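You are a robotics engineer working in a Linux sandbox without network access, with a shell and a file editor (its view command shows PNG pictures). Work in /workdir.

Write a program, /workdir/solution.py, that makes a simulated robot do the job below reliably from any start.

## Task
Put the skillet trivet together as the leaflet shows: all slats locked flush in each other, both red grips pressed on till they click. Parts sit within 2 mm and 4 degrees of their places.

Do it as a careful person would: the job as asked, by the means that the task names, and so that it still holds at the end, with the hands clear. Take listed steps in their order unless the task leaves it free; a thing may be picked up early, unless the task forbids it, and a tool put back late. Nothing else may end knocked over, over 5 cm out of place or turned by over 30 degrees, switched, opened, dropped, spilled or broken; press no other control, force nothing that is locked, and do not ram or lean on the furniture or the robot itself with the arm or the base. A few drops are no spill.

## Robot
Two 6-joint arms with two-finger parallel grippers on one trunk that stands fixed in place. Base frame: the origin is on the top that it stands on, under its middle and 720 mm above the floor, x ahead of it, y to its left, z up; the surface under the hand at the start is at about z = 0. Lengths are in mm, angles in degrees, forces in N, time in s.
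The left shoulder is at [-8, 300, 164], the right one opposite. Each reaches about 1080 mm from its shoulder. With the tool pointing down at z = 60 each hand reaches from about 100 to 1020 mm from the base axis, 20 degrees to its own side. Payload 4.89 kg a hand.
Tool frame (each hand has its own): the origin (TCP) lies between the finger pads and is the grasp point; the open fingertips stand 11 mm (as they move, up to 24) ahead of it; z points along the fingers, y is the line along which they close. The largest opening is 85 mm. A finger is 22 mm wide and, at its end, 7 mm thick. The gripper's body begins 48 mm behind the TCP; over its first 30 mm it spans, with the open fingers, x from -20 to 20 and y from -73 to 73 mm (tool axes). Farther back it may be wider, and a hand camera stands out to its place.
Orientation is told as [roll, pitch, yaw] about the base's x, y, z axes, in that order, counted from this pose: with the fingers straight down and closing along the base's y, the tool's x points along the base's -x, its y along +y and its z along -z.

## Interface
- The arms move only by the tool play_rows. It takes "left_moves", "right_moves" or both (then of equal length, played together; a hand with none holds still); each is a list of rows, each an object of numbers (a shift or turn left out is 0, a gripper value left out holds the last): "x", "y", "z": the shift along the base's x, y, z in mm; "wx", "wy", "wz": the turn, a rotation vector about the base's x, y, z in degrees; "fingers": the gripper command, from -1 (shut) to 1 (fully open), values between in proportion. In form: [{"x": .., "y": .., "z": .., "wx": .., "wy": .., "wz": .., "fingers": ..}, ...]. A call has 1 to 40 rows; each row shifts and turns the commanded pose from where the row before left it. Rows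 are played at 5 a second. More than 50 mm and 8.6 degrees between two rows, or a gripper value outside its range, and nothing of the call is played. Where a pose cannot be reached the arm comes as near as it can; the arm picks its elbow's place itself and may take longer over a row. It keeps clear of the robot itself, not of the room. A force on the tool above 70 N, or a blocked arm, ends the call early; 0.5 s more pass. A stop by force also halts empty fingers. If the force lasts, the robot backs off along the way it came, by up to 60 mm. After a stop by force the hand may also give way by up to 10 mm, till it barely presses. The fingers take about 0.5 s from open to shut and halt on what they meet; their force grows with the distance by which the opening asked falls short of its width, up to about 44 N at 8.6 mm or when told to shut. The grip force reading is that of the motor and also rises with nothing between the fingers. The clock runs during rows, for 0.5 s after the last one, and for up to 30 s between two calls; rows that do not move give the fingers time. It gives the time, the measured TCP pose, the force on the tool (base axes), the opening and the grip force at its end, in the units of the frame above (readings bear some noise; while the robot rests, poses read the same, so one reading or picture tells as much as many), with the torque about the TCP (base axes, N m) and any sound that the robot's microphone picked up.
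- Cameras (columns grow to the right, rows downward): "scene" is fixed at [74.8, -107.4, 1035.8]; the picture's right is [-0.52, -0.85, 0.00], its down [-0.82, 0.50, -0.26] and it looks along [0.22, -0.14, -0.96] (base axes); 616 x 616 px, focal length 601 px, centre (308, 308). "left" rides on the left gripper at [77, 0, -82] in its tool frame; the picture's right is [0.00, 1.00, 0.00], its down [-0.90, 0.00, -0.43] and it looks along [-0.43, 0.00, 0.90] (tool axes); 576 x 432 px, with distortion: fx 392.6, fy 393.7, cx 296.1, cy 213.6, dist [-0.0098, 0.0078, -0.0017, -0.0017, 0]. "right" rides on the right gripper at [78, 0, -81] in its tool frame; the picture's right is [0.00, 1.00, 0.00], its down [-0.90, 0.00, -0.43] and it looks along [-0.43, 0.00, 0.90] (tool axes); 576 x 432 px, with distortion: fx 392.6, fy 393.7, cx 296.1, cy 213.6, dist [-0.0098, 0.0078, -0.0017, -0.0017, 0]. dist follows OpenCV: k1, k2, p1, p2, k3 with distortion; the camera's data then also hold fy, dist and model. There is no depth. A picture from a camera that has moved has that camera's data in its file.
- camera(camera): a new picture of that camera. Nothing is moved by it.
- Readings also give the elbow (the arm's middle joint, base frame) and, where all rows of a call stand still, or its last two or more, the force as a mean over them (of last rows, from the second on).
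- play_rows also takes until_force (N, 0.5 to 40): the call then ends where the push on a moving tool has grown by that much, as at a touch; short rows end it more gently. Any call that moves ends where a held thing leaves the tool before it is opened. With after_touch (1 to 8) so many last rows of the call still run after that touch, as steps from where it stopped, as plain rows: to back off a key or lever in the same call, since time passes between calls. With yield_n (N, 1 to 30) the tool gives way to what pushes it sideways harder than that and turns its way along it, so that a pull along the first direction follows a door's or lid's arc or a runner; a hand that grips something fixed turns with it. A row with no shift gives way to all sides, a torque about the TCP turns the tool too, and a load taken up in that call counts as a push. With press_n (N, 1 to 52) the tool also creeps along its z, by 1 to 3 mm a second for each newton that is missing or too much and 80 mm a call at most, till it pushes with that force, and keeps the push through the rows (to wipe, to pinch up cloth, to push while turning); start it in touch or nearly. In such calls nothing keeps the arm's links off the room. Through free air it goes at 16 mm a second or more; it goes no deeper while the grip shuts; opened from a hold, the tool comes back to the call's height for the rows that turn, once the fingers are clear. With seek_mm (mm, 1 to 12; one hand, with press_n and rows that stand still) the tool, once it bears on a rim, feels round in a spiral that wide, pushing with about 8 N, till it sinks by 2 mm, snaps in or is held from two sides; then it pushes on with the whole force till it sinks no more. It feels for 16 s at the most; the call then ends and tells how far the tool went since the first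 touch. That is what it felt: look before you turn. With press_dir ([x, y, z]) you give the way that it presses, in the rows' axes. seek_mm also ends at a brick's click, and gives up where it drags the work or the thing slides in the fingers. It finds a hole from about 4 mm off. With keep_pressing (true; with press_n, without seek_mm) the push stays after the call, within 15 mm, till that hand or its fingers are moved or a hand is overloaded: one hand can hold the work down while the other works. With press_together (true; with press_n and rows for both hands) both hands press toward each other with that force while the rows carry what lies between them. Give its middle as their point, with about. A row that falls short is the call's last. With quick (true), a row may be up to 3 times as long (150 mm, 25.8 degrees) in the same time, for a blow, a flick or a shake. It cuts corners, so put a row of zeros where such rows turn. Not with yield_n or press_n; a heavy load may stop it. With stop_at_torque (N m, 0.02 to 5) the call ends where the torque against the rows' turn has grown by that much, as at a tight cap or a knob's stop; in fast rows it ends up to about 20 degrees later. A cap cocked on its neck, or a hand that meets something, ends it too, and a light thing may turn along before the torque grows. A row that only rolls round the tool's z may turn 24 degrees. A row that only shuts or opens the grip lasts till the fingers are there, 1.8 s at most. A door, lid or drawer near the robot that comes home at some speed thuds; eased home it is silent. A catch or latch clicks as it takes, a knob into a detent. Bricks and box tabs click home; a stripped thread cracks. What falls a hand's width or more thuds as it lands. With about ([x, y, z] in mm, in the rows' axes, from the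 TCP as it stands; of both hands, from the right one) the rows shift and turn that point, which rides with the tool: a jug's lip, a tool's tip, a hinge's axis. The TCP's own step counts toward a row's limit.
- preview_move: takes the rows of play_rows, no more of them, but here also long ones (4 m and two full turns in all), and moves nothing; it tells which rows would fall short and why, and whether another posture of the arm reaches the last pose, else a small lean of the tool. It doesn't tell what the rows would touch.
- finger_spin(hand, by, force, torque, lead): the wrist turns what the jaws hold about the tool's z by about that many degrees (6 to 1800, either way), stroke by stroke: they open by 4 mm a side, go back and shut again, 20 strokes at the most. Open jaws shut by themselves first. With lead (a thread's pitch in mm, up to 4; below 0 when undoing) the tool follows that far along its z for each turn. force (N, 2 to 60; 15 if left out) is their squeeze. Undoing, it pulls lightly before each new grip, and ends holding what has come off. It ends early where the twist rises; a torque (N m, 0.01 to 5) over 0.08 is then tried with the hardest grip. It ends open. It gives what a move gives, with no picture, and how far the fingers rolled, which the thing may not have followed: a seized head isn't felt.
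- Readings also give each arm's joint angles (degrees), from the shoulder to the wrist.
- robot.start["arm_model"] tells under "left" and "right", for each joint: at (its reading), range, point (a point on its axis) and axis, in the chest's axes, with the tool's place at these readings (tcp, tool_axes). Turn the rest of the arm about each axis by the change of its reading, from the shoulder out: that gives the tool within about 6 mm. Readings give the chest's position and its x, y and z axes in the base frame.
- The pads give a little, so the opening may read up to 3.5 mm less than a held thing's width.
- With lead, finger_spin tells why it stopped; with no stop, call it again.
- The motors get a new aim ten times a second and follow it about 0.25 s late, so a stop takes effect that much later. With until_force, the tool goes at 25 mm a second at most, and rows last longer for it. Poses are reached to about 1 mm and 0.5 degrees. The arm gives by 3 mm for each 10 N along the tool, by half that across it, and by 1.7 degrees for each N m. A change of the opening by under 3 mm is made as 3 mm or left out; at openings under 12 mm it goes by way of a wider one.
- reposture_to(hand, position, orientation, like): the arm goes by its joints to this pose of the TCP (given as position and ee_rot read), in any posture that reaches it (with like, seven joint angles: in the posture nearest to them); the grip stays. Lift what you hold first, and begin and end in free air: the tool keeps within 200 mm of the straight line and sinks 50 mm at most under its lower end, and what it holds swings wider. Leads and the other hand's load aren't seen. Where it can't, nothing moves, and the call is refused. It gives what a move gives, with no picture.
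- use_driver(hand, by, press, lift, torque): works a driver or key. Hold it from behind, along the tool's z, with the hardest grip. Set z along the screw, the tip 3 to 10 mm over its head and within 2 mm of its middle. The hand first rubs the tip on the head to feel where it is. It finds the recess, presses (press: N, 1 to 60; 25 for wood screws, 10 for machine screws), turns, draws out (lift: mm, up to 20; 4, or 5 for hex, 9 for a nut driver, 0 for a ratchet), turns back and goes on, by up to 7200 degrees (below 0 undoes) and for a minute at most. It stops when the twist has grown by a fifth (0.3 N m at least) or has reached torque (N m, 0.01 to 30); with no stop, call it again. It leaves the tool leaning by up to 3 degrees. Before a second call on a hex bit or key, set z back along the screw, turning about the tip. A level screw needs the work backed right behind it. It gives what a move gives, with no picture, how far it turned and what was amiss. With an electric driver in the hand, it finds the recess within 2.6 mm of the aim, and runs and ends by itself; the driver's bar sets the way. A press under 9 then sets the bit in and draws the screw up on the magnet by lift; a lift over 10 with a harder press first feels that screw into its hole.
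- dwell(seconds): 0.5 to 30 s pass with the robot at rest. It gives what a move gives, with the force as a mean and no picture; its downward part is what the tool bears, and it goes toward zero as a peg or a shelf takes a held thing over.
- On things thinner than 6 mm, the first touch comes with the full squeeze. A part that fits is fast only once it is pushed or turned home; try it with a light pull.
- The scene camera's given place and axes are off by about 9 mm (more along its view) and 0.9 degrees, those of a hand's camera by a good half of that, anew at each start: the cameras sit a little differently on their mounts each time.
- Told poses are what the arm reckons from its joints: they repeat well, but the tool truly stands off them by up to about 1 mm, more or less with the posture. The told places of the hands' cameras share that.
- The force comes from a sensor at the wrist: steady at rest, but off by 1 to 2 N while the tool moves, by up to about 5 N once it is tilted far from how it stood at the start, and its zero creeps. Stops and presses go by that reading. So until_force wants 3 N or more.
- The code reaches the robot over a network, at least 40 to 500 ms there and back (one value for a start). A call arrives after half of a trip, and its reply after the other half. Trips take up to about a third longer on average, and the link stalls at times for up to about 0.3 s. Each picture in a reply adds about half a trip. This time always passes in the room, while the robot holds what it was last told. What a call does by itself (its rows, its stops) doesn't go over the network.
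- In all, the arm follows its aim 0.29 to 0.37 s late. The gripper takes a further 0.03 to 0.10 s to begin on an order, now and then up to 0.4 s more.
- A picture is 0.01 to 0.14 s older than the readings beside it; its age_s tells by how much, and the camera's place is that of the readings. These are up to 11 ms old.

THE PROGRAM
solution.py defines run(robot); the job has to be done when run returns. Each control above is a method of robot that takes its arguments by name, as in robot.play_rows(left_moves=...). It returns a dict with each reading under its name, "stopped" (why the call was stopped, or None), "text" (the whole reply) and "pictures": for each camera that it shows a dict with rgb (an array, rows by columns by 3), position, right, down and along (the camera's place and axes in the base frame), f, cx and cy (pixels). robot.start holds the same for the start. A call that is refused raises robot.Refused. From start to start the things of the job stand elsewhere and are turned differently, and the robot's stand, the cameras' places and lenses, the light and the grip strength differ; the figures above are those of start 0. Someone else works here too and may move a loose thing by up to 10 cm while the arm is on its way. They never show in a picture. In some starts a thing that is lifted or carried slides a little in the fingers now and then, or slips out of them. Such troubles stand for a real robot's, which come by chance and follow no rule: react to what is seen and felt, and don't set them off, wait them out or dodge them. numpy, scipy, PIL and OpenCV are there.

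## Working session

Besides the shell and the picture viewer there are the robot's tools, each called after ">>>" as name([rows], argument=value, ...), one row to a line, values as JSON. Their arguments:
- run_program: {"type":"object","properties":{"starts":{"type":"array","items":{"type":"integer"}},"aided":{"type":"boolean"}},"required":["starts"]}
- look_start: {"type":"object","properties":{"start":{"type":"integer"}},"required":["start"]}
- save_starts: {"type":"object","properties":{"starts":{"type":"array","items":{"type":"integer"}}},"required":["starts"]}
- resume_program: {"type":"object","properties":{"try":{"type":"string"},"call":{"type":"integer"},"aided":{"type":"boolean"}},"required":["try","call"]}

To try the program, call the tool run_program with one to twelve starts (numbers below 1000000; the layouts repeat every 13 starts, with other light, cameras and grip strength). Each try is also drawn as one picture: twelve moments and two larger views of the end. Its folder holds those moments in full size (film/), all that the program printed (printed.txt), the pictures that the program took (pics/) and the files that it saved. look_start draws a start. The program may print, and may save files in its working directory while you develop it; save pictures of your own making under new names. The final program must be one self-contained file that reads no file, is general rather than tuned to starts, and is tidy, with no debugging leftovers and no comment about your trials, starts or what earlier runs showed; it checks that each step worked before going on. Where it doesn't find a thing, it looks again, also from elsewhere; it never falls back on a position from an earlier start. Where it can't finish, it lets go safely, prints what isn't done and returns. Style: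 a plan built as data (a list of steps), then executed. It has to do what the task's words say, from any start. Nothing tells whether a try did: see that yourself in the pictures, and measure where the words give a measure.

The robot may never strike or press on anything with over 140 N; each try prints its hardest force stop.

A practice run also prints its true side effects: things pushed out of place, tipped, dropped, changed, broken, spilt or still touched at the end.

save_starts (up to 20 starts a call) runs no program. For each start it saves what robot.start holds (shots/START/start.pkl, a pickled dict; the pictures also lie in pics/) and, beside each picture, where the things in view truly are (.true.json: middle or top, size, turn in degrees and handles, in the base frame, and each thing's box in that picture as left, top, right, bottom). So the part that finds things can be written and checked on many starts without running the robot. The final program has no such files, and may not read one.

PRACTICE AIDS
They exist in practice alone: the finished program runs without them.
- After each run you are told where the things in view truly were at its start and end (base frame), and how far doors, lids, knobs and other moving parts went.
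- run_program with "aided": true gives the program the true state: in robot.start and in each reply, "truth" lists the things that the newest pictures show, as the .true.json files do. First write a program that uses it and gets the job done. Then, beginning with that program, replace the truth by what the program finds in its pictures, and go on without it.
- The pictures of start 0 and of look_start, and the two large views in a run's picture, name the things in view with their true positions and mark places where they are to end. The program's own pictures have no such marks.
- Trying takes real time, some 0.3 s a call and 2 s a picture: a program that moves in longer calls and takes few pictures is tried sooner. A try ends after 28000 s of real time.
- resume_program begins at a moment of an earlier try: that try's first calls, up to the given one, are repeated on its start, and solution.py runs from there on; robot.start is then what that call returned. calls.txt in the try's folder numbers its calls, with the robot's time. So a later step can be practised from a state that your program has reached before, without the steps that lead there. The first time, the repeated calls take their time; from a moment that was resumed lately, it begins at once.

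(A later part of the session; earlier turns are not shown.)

```bash
cd /workdir/dev && cat build.py log.py ed.py off.py lg.sh mocks.sh; cat mock.py; ls /workdir/runs /workdir/dev
```

```text
"""build.py [dev-file ...]: concatenates dev/src (+ dev files) into solution.py"""
import sys,glob
def source(extra=()):
    return '\n\n'.join(open(f).read().rstrip('\n')+'\n' for f in sorted(glob.glob('/workdir/dev/src/*.py'))+list(extra))
if __name__=='__main__':
    open('/workdir/solution.py','w').write(source(['/workdir/dev/'+a for a in sys.argv[1:]]))
# ---- dev logging (not part of the final program)
import sys,pickle,time,os
np.set_printoptions(precision=2,suppress=True,linewidth=200)
_L=open('log.txt','w',buffering=1); _t0=time.time(); _S={'n':0,'calls':0,'clock':0,'truth':None,'shots':[]}
import builtins
_print=builtins.print
def L(*a): _print(f"[{_S['calls']}|{_S['clock']:.0f}]",*a,file=_L)
def st(T): return np.r_[T[:3,3],tool_angles(T)].round(1).tolist()
def nm(t): return ''.join(w[0] for w in t.kind.name.split())+('' if t.roll==0 else f'/{t.roll}')+f"({t.middle[0]:.1f},{t.middle[1]:.1f},{t.middle[2]:.1f})@{heading(t.pose):.1f}"
class Spy:
    def __init__(s,r): s.r=r; s.start=r.start; s.Refused=r.Refused
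    def __getattr__(s,name):
        def f(**kw):
            rep=getattr(s.r,name)(**kw); _S['calls']+=1
            if rep.get('clock'): _S['clock']=rep['clock']
            if rep.get('truth'): _S['truth']=rep['truth']
            if name=='preview_move':
                if 'fall short' in rep['text']: L('PREVIEW',rep['text'][:200])
            elif name!='camera':
                h='left' if 'left_moves' in kw else 'right'; rows=kw.get(h+'_moves',[])
                ex=[l for l in rep['text'].split('\n') if l.startswith('heard')]
                L(' ',h[0],len(rows),{k:v for k,v in kw.items() if not k.endswith('moves')} or '',rep[h+'_position'],rep[h+'_ee_rot'],'F',rep[h+'_ft_force'],'gap',rep[h+'_finger_gap'],(rep['stopped'] or '')[:110],ex or '')
            return rep
        return f
def wrap(cls,name,after):
    f=getattr(cls,name)
    def g(*a,**k):
        t=time.process_time(); r=f(*a,**k); after(r,time.process_time()-t,*a,**k); return r
    setattr(cls,name,g)
def terr(t):
    best=None
    for q in _S['truth'] or []:
        n={'trivet plate':'plate','trivet grip':'red grip'}.get(q['name'],q['name'])
        if n==t.kind.name:
            e=np.r_[t.middle[:2]-q['centre'][:2],wrapped(heading(t.pose)-q['yaw']-(90 if t.kind==GRIP else 0),180)]
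            if best is None or norm(e[:2])<norm(best[:2]): best=e
    return '' if best is None else f'err{best.round(1).tolist()}'
def _shot(r,dt,s,arm,tool=None):
    if tool is None:
        r.n=_S['n']; _S['n']+=1; L('SHOT',r.n,arm.hand,st(r.tool))
        d=dict(vars(r)); d['picture']=dict(r.picture); d['picture']['rgb']=cv2.imencode('.png',np.asarray(r.picture['rgb']))[1]
        d.update(correction=s.tracker.correction(arm.hand),tint=s.tints[arm.hand],truth=_S['truth'],things=[(t.kind.name,t.pose,t.roll,[SLOTS.index(k) for k in t.filled]) for t in s.things],load=arm.load and (arm.load.kind.name,arm.load.pose,arm.load.roll))
        pickle.dump(d,open(f'shot{r.n:03d}.pkl','wb'))
wrap(Scene,'shoot',_shot)
wrap(Scene,'watch_plate',lambda r,dt,s,v,*a:L('   plate',r and f'{r.in_view:.2f} {r.support:.2f} {nm(s.plate)} {terr(s.plate)}','known' if s.plate_known else 'UNKNOWN',s.tracker.correction(v.hand),s.tracker.mount_spread(v.hand).max().round(2)))
wrap(Scene,'watch_parts',lambda r,dt,s,v,*a:L('   parts',len(r),'of',len(s.parts),'hints',len(s.hints),f'{dt:.1f}s'))
wrap(Scene,'add',lambda r,dt,s,p,*a:L('   +',nm(p),terr(p)))
wrap(Scene,'remove',lambda r,dt,s,p:L('   -',nm(p)))
wrap(Planner,'route',lambda r,dt,s,arm,goal,round_other:(r is None or len(r)>2 or dt>.5) and L('  route',arm.hand,st(goal),r and len(r),round_other,f'{dt:.1f}s'))
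wrap(Planner,'make_way',lambda r,dt,s,arm,*a:L('  make_way',arm.hand,r,f'{dt:.1f}s'))
_P=[]
def print(*a): L('PRINT',*a); _P.append(' '.join(map(str,a))[:110])
wrap(Job,'pick',lambda r,dt,s,ways:L('NO PICK',len(ways)) if r is None else L('PICKED',r.arm.hand,nm(r.part),f'cost {r.cost:.1f}','grasp',st(r.grasp),'open',r.opening))
wrap(Job,'measure_load',lambda r,dt,s,arm,v:L('   load',st(inverse(arm.load.pose))))
wrap(Job,'aim',lambda r,dt,s,arm,slot:L('AIM',SLOTS.index(slot),st(r),'now',st(arm.tool)))
wrap(Job,'press',lambda r,dt,s,arm,slot:L('PRESS proud',round(r,2),arm.snapped))
wrap(Job,'check',lambda r,dt,s,arm,slot:L('CHECK',SLOTS.index(slot),f'{r[0].in_view:.2f} {r[0].support:.2f} ends {r[0].ends_found},{r[0].ends_missing}',r[1]))
wrap(Chooser,'staging',lambda r,dt,s,p,t:L('STAGING',nm(p),[(w.arm.hand,round(w.cost),nm(w.target)) for w in r[:2]],f'{dt:.1f}s'))
_run=run
_attempt=attempt
def attempt(job,step,refused):
    L('STEP',step.name); ok=_attempt(job,step,refused)
    if not ok and step.name.startswith('seat') and not any(a.load for a in job.arms) and _S.setdefault('skips',0)<2: _S['skips']+=1; print('SKIPPED',step.name); return True
    return ok
wrap(Job,'__init__',lambda r,dt,s,robot:_S.update(job=s))
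def dump(name):
    j=_S['job']; room=j.scene.room; rd={k:v for k,v in j.arms[0].readings.items()}
    pickle.dump(dict(height=room.height,outline=room.outline,things=[(t.kind.name,t.pose,t.roll,[SLOTS.index(k) for k in t.filled]) for t in j.scene.things],readings=rd,mounts=[a.mount for a in j.arms],state=j.scene.tracker.state[:12]),open(name,'wb'))
wrap(Survey,'find_parts',lambda r,dt,s:(dump('survey.pkl'),L('SURVEY done',len(s.scene.parts))))
def run(robot):
    try: _run(Spy(robot))
    finally: dump('end.pkl'); _print(len(_P)-1,'troubles;',_P[-2:],_S['n'],'shots; real',round(time.time()-_t0),'cpu',round(time.process_time()))
def sub(f,*pairs):
    import glob
    f=glob.glob('/workdir/dev/src/'+f+'*')[0] if not f.endswith('.py') else f
    s=open(f).read()
    for a,b in zip(pairs[::2],pairs[1::2]):
        assert a in s,(f,a)
        s=s.replace(a,b)
    open(f,'w').write(s)
def between(f,a,b,new):
    import glob
    f=glob.glob('/workdir/dev/src/'+f+'*')[0] if not f.endswith('.py') else f
    s=open(f).read(); i=s.index(a); j=s.index(b,i) if b else len(s)
    open(f,'w').write(s[:i]+new+s[j:])
# offline helpers: exec this
import sys,glob,pickle,time,json
for _f in sorted(glob.glob('/workdir/dev/src/*.py')): exec(compile(open(_f).read(),_f,'exec'))
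np.set_printoptions(precision=2,suppress=True,linewidth=170)
SH={'left':np.array([60,420,164.]),'right':np.array([60,-420,164.])}
def tool_of(last,h): return shift(*last[h+'_position'])@turn('xyz',last[h+'_ee_rot'])@FINGERS_DOWN
def shot(run,n):
    d=pickle.load(open(glob.glob((run if run[0]=='/' else f'/workdir/runs/{run}*')+f'/shot{n:03d}.pkl')[0],'rb')); d['picture']['rgb']=cv2.imdecode(d['picture']['rgb'],-1)
    s=Shot.__new__(Shot); s.__dict__.update(d)
    s.things=[Thing(KN[k],p,r,[SLOTS[i] for i in f]) for k,p,r,f in d['things']]
    s.load=d['load'] and Thing(KN[d['load'][0]],d['load'][1],d['load'][2]); return s
def sview(s,corr=None,margin=6):
    v=View(s,s.correction if corr is None else corr,margin); v.develop(s.tint); return v
def mkview(pic,h,last,delta=np.zeros(6),tint=None,margin=5):
    rd=dict(last); arms=[Arm.__new__(Arm) for _ in range(2)]
    for a,k in zip(arms,(h,'left' if h=='right' else 'right')): a.hand=k; a.readings=rd; a.shoulder=SH[k]; a.load=None
    arms[0].mount=inverse(arms[0].tool)@camera_pose(pic)
    v=View(Shot(*arms,pic),delta,margin); v.develop(tint); return v
def heightmap(height,outline,things=()):
    im=cv2.applyColorMap((height/270*255).astype('u1'),cv2.COLORMAP_JET); im=cv2.resize(im,None,fx=3,fy=3,interpolation=cv2.INTER_NEAREST)
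    px=lambda p:(((p[:,:2]-ROOM_LOW[:2])/CELL+.5)*3)[:,::-1].round().astype('i4')
    cv2.polylines(im,[px(outline)],True,(255,255,255))
    for t in things: cv2.polylines(im,[cv2.convexHull(px(t.corners()))],True,(0,255,0) if t.kind.colour=='pale' else (255,255,0))
    return np.ascontiguousarray(im[::-1,::-1])
KN={k.name:k for k in PART_KINDS}; KN['plate']=PLATE; KN['trivet grip']=GRIP; KN['trivet plate']=PLATE
def tthing(t):
    k=KN[t['name']]; c=t['centre']
    return Thing(k,level_pose(c[0],c[1],4 if k==PLATE else c[2],t['yaw']+(90 if k==GRIP else 0)))
def tthings(T): return [tthing(t) for t in T if t['name'] in KN]
def draw(v,things=(),sc=1,mask=True,gamma=.7,col=(0,255,0)):
    im=((v.rgb[...,::-1]/255.)**gamma*255).astype('u1'); im=cv2.resize(im,None,fx=sc,fy=sc,interpolation=cv2.INTER_CUBIC)
    if mask:
        cs,_=cv2.findContours((v.clear<.5).astype('u1'),cv2.RETR_LIST,cv2.CHAIN_APPROX_NONE); cv2.drawContours(im,[(c*sc).astype('i4') for c in cs],-1,(255,0,255))
    for t in things:
        p=Probe(v,t,[]); 
        if not len(p.pixels): continue
        o,f=p.residuals(1.5)
        for q,ok in zip((p.pixels+.5)*sc-.5,f&(abs(o)<1.2+.4*p.scale+1.5*p.slack)): cv2.circle(im,(int(round(q[0])),int(round(q[1]))),0 if sc==1 else 1,col if ok else (0,0,255),-1)
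    return im
def mont(ims,cols,out='/tmp/a.png'):
    ims=list(ims)
    while len(ims)%cols: ims.append(np.zeros_like(ims[0]))
    cv2.imwrite(out,np.vstack([np.hstack(ims[i:i+cols]) for i in range(0,len(ims),cols)]))
def oldlog(run):
    for e in pickle.load(open(f'/workdir/runs/{run}/log.pkl','rb')):
        if e[1]!='scene': yield e[0],e[1],e[2]['pictures'][e[1]],e[3],e[2].get('truth',[])
exec(open('/workdir/dev/layouts.py').read())
def allpics():
    for i in range(13):
        s=pickle.load(open(f'/workdir/shots/{i}/start.pkl','rb'))
        for h in('left','right'): yield f's{i}{h[0]}',h,s['pictures'][h],s,tthings(layout(i))
    for r in (0,2,3,5,9,11):
        for k,(n,h,pic,last,T) in enumerate(oldlog(f'007_start{r}')): yield f'r{r}.{k}{h[0]}',h,pic,last,tthings(T)

def loadjob(path):
    S=pickle.load(open(glob.glob(path)[0],'rb'))
    class R: start=S['readings']
    j=Job(R); room=j.scene.room; room.height=S['height']; room.widen(S['outline']); room.measure()
    for a,m in zip(j.arms,S['mounts']): a.mount=m
    for k,p,r,f in S['things']:
        if k=='plate': j.plate.pose=p; j.plate.filled[:]=[SLOTS[i] for i in f]; j.scene.tracker.put(j.plate)
        else: j.scene.add(Thing(KN[k],p,r))
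    return j
def terms(planner,*a,**k):
    import inspect,textwrap
    src=open('/workdir/dev/src/76_planner.py').read(); src=textwrap.dedent(src[src.index('    def clearance'):src.index('    @staticmethod\n    def apart')]).replace('np.min([','np.array([').replace('], axis=0)','])')
    g=dict(globals()); exec(src,g); return g['clearance'](planner,*a,**k).T
TERMS='slack floor grip-trunk cam-trunk foot wrist-trunk otherbase otherbase2 head headwrist wall wall2'.split()
#!/bin/bash
# lg.sh run from to : log lines of calls from..to
awk -F'[][|]' -v a=$2 -v b=$3 '$2>=a && $2<=b' /workdir/runs/$1*/log.txt | sed 's/: the force on the tool changed by as much as was asked.*/ TOUCH/; s/known \[.*//; s/\.0\([],]\)/\1/g; s/, /,/g; s/{.until_force.: \([0-9]*\)}/uf\1/' | cut -c1-${W:-150}
#!/bin/bash
# mocks.sh "layouts" opts...
L="$1"; shift
echo $L | tr ' ' '\n' | xargs -P2 -I{} sh -c "timeout 280 python3 /workdir/dev/mock.py {} $* > /tmp/mock{}.out 2>&1"
for i in $L; do tail -n 40 /tmp/mock$i.out | cut -c1-130 | uniq -c | sed 's/^ *//' | grep -v "put together" | tail -${T:-6}; done
"""mock.py layout [seed] [move=p] [slip=p]: crude kinematic stand-in with flat rendering, for logic tests only"""
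import sys,os,glob,pickle,json
os.environ['OMP_NUM_THREADS']=os.environ['OPENBLAS_NUM_THREADS']='1'
exec(open('/workdir/dev/off.py').read())
LAY=int(sys.argv[1]); OPT=dict(a.split('=') for a in sys.argv[2:]); SEED=int(OPT.get('seed',0)); rng=np.random.default_rng(SEED*13+LAY)
os.makedirs(f'/tmp/mock{LAY}',exist_ok=True); os.chdir(f'/tmp/mock{LAY}')
for f in glob.glob('shot*'): os.remove(f)
exec(compile(open('/workdir/dev/log.py').read(),'log.py','exec'))
EXTRA={3:[(SHORT_DARK,145,-550,-107)],5:[(SHORT_DARK,103,-601,-137),(SHORT_PALE,190,-583,-93)],7:[(LONG_DARK,63,-156,92)]}
FACES=[(0,1,3,2),(4,5,7,6),(0,1,5,4),(2,3,7,6),(0,2,6,4),(1,3,7,5)]
COL={'pale':(200,165,105),'dark':(105,68,55),'red':(165,45,45)}
def boxes(t):
    h=np.array(t.kind.size)/2; P=t.pose@turn('x',t.roll)
    if t.kind==GRIP: return [place(P,box_corners(-h+.7,h-.7))]
    s=1 if t.kind.colour=='pale' else -1
    return [place(P,box_corners((a,-6,min(0,-11*s)),(b,6,max(0,-11*s)))) for a,b in zip(np.linspace(-h[0],h[0],9)[:-1],np.linspace(-h[0],h[0],9)[1:])]+[place(P,box_corners((a,-6,min(0,11*s)),(b,6,max(0,11*s)))) for a,b in teeth(t.kind)]
class Mock:
    class Refused(Exception): pass
    def __init__(s):
        s.start=pickle.load(open(f'/workdir/shots/{LAY}/start.pkl','rb')); T=layout(LAY)
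        s.things=tthings(T)+[Thing(k,level_pose(x,y,11,a)) for k,x,y,a in EXTRA.get(LAY,[])]
        s.plate=[t for t in s.things if t.kind==PLATE][0]; s.parts=[t for t in s.things if t is not s.plate]; c=s.plate.middle
        lf=[t for t in T if t['name']=='leaflet']; lx,ly=lf[0]['centre'][:2] if lf else (c[0]+295,c[1]+30)
        s.leaf=np.array([(lx-118,ly-205,0),(lx-118,ly+205,0),(lx+12,ly+205,265),(lx+12,ly-205,265),(lx+118,ly-205,0),(lx+118,ly+205,0)])
        s.ymin=-740 if c[1]<-200 else -560
        s.tool={h:tool_of(s.start,h) for h in HANDS}; s.gap={h:85. for h in HANDS}; s.held={}; s.clock=0; s.seated={}; s.moved=0
        s.mount={h:inverse(s.tool[h])@camera_pose(s.start['pictures'][h]) for h in HANDS}
        s.delta={h:rng.normal(size=6)*[3,3,3,.4,.4,.4] for h in HANDS}
    def reply(s,stopped=None,text=''):
        r=dict(stopped=stopped,text=text,clock=round(s.clock,1),pictures={})
        for h in HANDS: r.update({h+'_position':s.tool[h][:3,3].round(1).tolist(),h+'_ee_rot':tool_angles(s.tool[h]).round(1).tolist(),h+'_finger_gap':s.gap[h],h+'_ft_force':[0,0,0]})
        return r
    def preview_move(s,**k): return dict(text='ok')
    def camera(s,camera):
        h=camera; told=s.tool[h]@s.mount[h]; pic=dict(s.start['pictures'][h]); pic.update(position=told[:3,3],right=told[:3,0],down=told[:3,1],along=told[:3,2],dist=np.zeros(5))
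        cam=told@twist_pose(s.delta[h]); eye=cam[:3,3]; im=np.zeros((864,1152,3),'u1'); im[:]=(120,108,85)
        def poly(P,col):
            Q=place(inverse(cam),np.array(P,float)); R=[]
            for a,b in zip(Q,np.roll(Q,-1,0)):
                if a[2]>20: R.append(a)
                if (a[2]>20)!=(b[2]>20): R.append(a+(b-a)*(20-a[2])/(b[2]-a[2]))
            if len(R)>2:
                R=np.array(R); px=(R[:,:2]/R[:,2:]*[pic['f'],pic['fy']]+[pic['cx'],pic['cy']]+.25)*2
                cv2.fillPoly(im,[(np.clip(px,-2e4,2e4)*16).round().astype('i4')],[int(v) for v in col],cv2.LINE_8,4)
        poly([(-70,s.ymin,0),(760,s.ymin,0),(760,900,0),(-70,900,0)],(112,140,165))
        a=np.radians(np.arange(0,360,3))
        for z in (-4,0,3.6):
            poly(place(s.plate.pose,np.c_[130*np.cos(a),130*np.sin(a),0*a+z]),(72,68,66))
            poly(place(s.plate.pose,np.array([(-157.5,-43.7,z),(-120,-49,z),(120,-49,z),(157.5,-43.7,z),(157.5,43.7,z),(120,49,z),(-120,49,z),(-157.5,43.7,z)])),(72,68,66))
        B=[(b,COL[t.kind.colour]) for t in s.parts for b in boxes(t)]
        F=[]
        for b,col in B:
            m=b.mean(0)
            for f in FACES:
                q=b[list(f)]; n=unit(q.mean(0)-m)
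                if n@(eye-q[0])>0: F.append((round(q[:,2].mean()),-norm(q.mean(0)-eye),q,np.array(col)*(.55+.45*max(n[2],0))*(.6 if col==COL['pale'] and n[2]>.9 and norm(q[0]-q[1])+norm(q[1]-q[2])<40 and abs(norm(b[0]-b[4])-21.6)>1 and abs(norm(b[0]-b[4])-16.8)>.2 and abs(norm(b[0]-b[4])-14.8)>.2 else 1)))
        for _,_,q,col in sorted(F,key=lambda f:f[:2]): poly(q,col)
        for f in ((4,5,2,3),(0,3,4),(1,2,5),(0,1,2,3)): poly(s.leaf[list(f)],(200,192,180))
        for b in finger_boxes(s.gap[h]):
            b=place(s.tool[h],b)
            if len(b)==8:
                for f in FACES: poly(b[list(f)],(50,50,52))
        im=cv2.GaussianBlur(cv2.resize(im,(576,432),interpolation=cv2.INTER_AREA),(0,0),.6)
        pic['rgb']=np.clip(im+rng.normal(0,1.5,im.shape),0,255).astype('u1')
        tr=[dict(name=t.kind.name,centre=t.middle,yaw=heading(t.pose)-(90 if t.kind==GRIP else 0)) for t in s.things]
        return dict(pictures={h:pic},truth=tr,text='')
    def drop(s,h,slip=False):
        t,_=s.held.pop(h)
        for k in SLOTS:
            q=s.plate.pose@slot_pose(k)
            if not slip and k.kind==t.kind and t.roll==0 and norm((q-t.pose)[:2,3])<1.8 and abs(wrapped(heading(q)-heading(t.pose),180))<1 and t.middle[2]<35: t.pose=q; s.seated[t]=k; return
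        up=(t.pose@turn('x',t.roll))[2,:3]; t.roll=0 if up[2]>.7 else 180 if up[2]<-.7 else 90
        if slip and t.kind!=GRIP: t.roll=int(rng.choice([0,90,90]))
        t.pose=level_pose(*t.middle[:2],t.half[2],heading(t.pose)+(180 if up[1]<-.7 else 0)); L('MOCK put down',nm(t))
    def meddle(s,h):
        near=[t for t in s.things if norm(t.middle-s.tool[h][:3,3])<150 and t not in s.seated and t not in [v[0] for v in s.held.values()]]
        if not near or s.moved>=3 or rng.random()>float(OPT.get('move',0)): return
        t=near[rng.integers(len(near))]; old=t.pose
        for _ in range(30):
            d=unit(rng.normal(size=2))*rng.uniform(30,100); t.pose=shift(*d)@old@turn('z',rng.normal()*10)
            P=lambda u:np.r_[u.top(),place(u.pose,rim_edges().points)] if u.kind==PLATE else u.top()
            if all(cdist(P(t)[:,:2],P(u)[:,:2]).min()>22 for u in s.things if u is not t and u not in s.seated) and cdist(P(t)[:,:2],[SH['left'][:2],SH['right'][:2],(0,0)]).min()>95 and P(t)[:,0].max()<s.leaf[0,0]-10 and P(t)[:,1].min()>s.ymin and P(t)[:,0].min()>-60:
                s.moved+=1; L('MOCK moved',nm(t))
                for u,k in s.seated.items(): u.pose=s.plate.pose@slot_pose(k)
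                return
        t.pose=old
    def play_rows(s,until_force=None,**k):
        h='left' if 'left_moves' in k else 'right'; rows=k[h+'_moves']; assert 0<len(rows)<=40; s.clock+=.8
        for i,r in enumerate(rows):
            d=np.array([r.get(a,0) for a in('x','y','z','wx','wy','wz')],float); s.clock+=.2
            if norm(d[:3])>50 or norm(d[3:])>8.6: raise s.Refused(f'row too long {d}')
            T=s.tool[h].copy(); T[:3,3]+=d[:3]; T[:3,:3]=twist_pose(d)[:3,:3]@T[:3,:3]; s.tool[h]=T
            if Linkage(SH[h],T[None]).slack[0]<-4: L('MOCK LIMIT',h,Linkage(SH[h],T[None]).angles)
            if until_force and 'z' in r:
                if h in s.held: t=s.held[h][0].at(T@s.held[h][1]); gap=t.corners()[:,2].min()-(8 if s.plate.distance(t.middle*(1,1,0))<1 else 0)
                else:
                    tip=place(T,np.array([0,0,finger_reach(s.gap[h])])); gap=lowest_tip(T,s.gap[h])-max([0]+[t.corners()[:,2].max() for t in s.parts if s.gap[h]<5 and t.distance(np.r_[tip[:2],t.middle[2]])<8])
                if gap<0:
                    T[2,3]-=gap
                    if h in s.held: s.held[h][0].pose=T@s.held[h][1]
                    return s.reply('stopped: the force on the tool changed by as much as was asked','heard: snap')
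            if h in s.held:
                s.held[h][0].pose=T@s.held[h][1]
                if norm(d[:2])>10 and rng.random()<float(OPT.get('slip',0)) and s.plate.distance(s.held[h][0].middle*(1,1,0))>110: s.drop(h,True); s.gap[h]=0; return s.reply('stopped: the held thing left the tool')
            if 'fingers' in r:
                g=(r['fingers']+1)*42.5
                if h in s.held and g>s.gap[h]:
                    t=s.held[h][0]
                    if any(o!=h and v[0] is t for o,v in s.held.items()): s.held.pop(h)
                    else: s.drop(h)
                if h not in s.held and g<s.gap[h]:
                    for t in s.parts:
                        if t.distance(place(T,np.array([[0,y,finger_reach(12)-z] for y in(-5,0,5) for z in (2,6)]))).min()<0:
                            rel=inverse(T)@t.pose; rel=rel@turn('x',wrapped(np.degrees(np.arctan2(rel[1,2],rel[1,1])),90)); w=abs(rel[1,:3])@t.half*2; rel[1,3]=0; s.held[h]=(t,rel); g=round(w); s.seated.pop(t,None); break
                if h not in s.held or g>s.gap[h] or g>0: s.gap[h]=g
        if not until_force: s.meddle(h)
        return s.reply()
m=Mock(); run(m); _print('RESULT',LAY,'seated',len(s:=m.seated),'clock',round(m.clock),'moved',m.moved)
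/workdir/dev:
base.py
build.py
crop.py
e1.py
e2.py
e3.py
e4.py
e5.py
ed.py
geo1.py
hm.py
kin.py
layouts.py
lg.sh
log.py
mock.py
mocks.sh
mont.py
off.py
ortho_scene.py
reach.py
src
x.npy
x_survey.py

/workdir/runs:
002_start1
003_start4
004_start4
005_start0
006_start4
007_start0
007_start11
007_start2
007_start3
007_start5
007_start9
008_start0
009_start4
010_start4
010_start7
011_start4
011_start7
012_start0
012_start1
012_start10
012_start11
012_start12
012_start2
012_start3
012_start5
012_start6
012_start7
012_start8
012_start9
```

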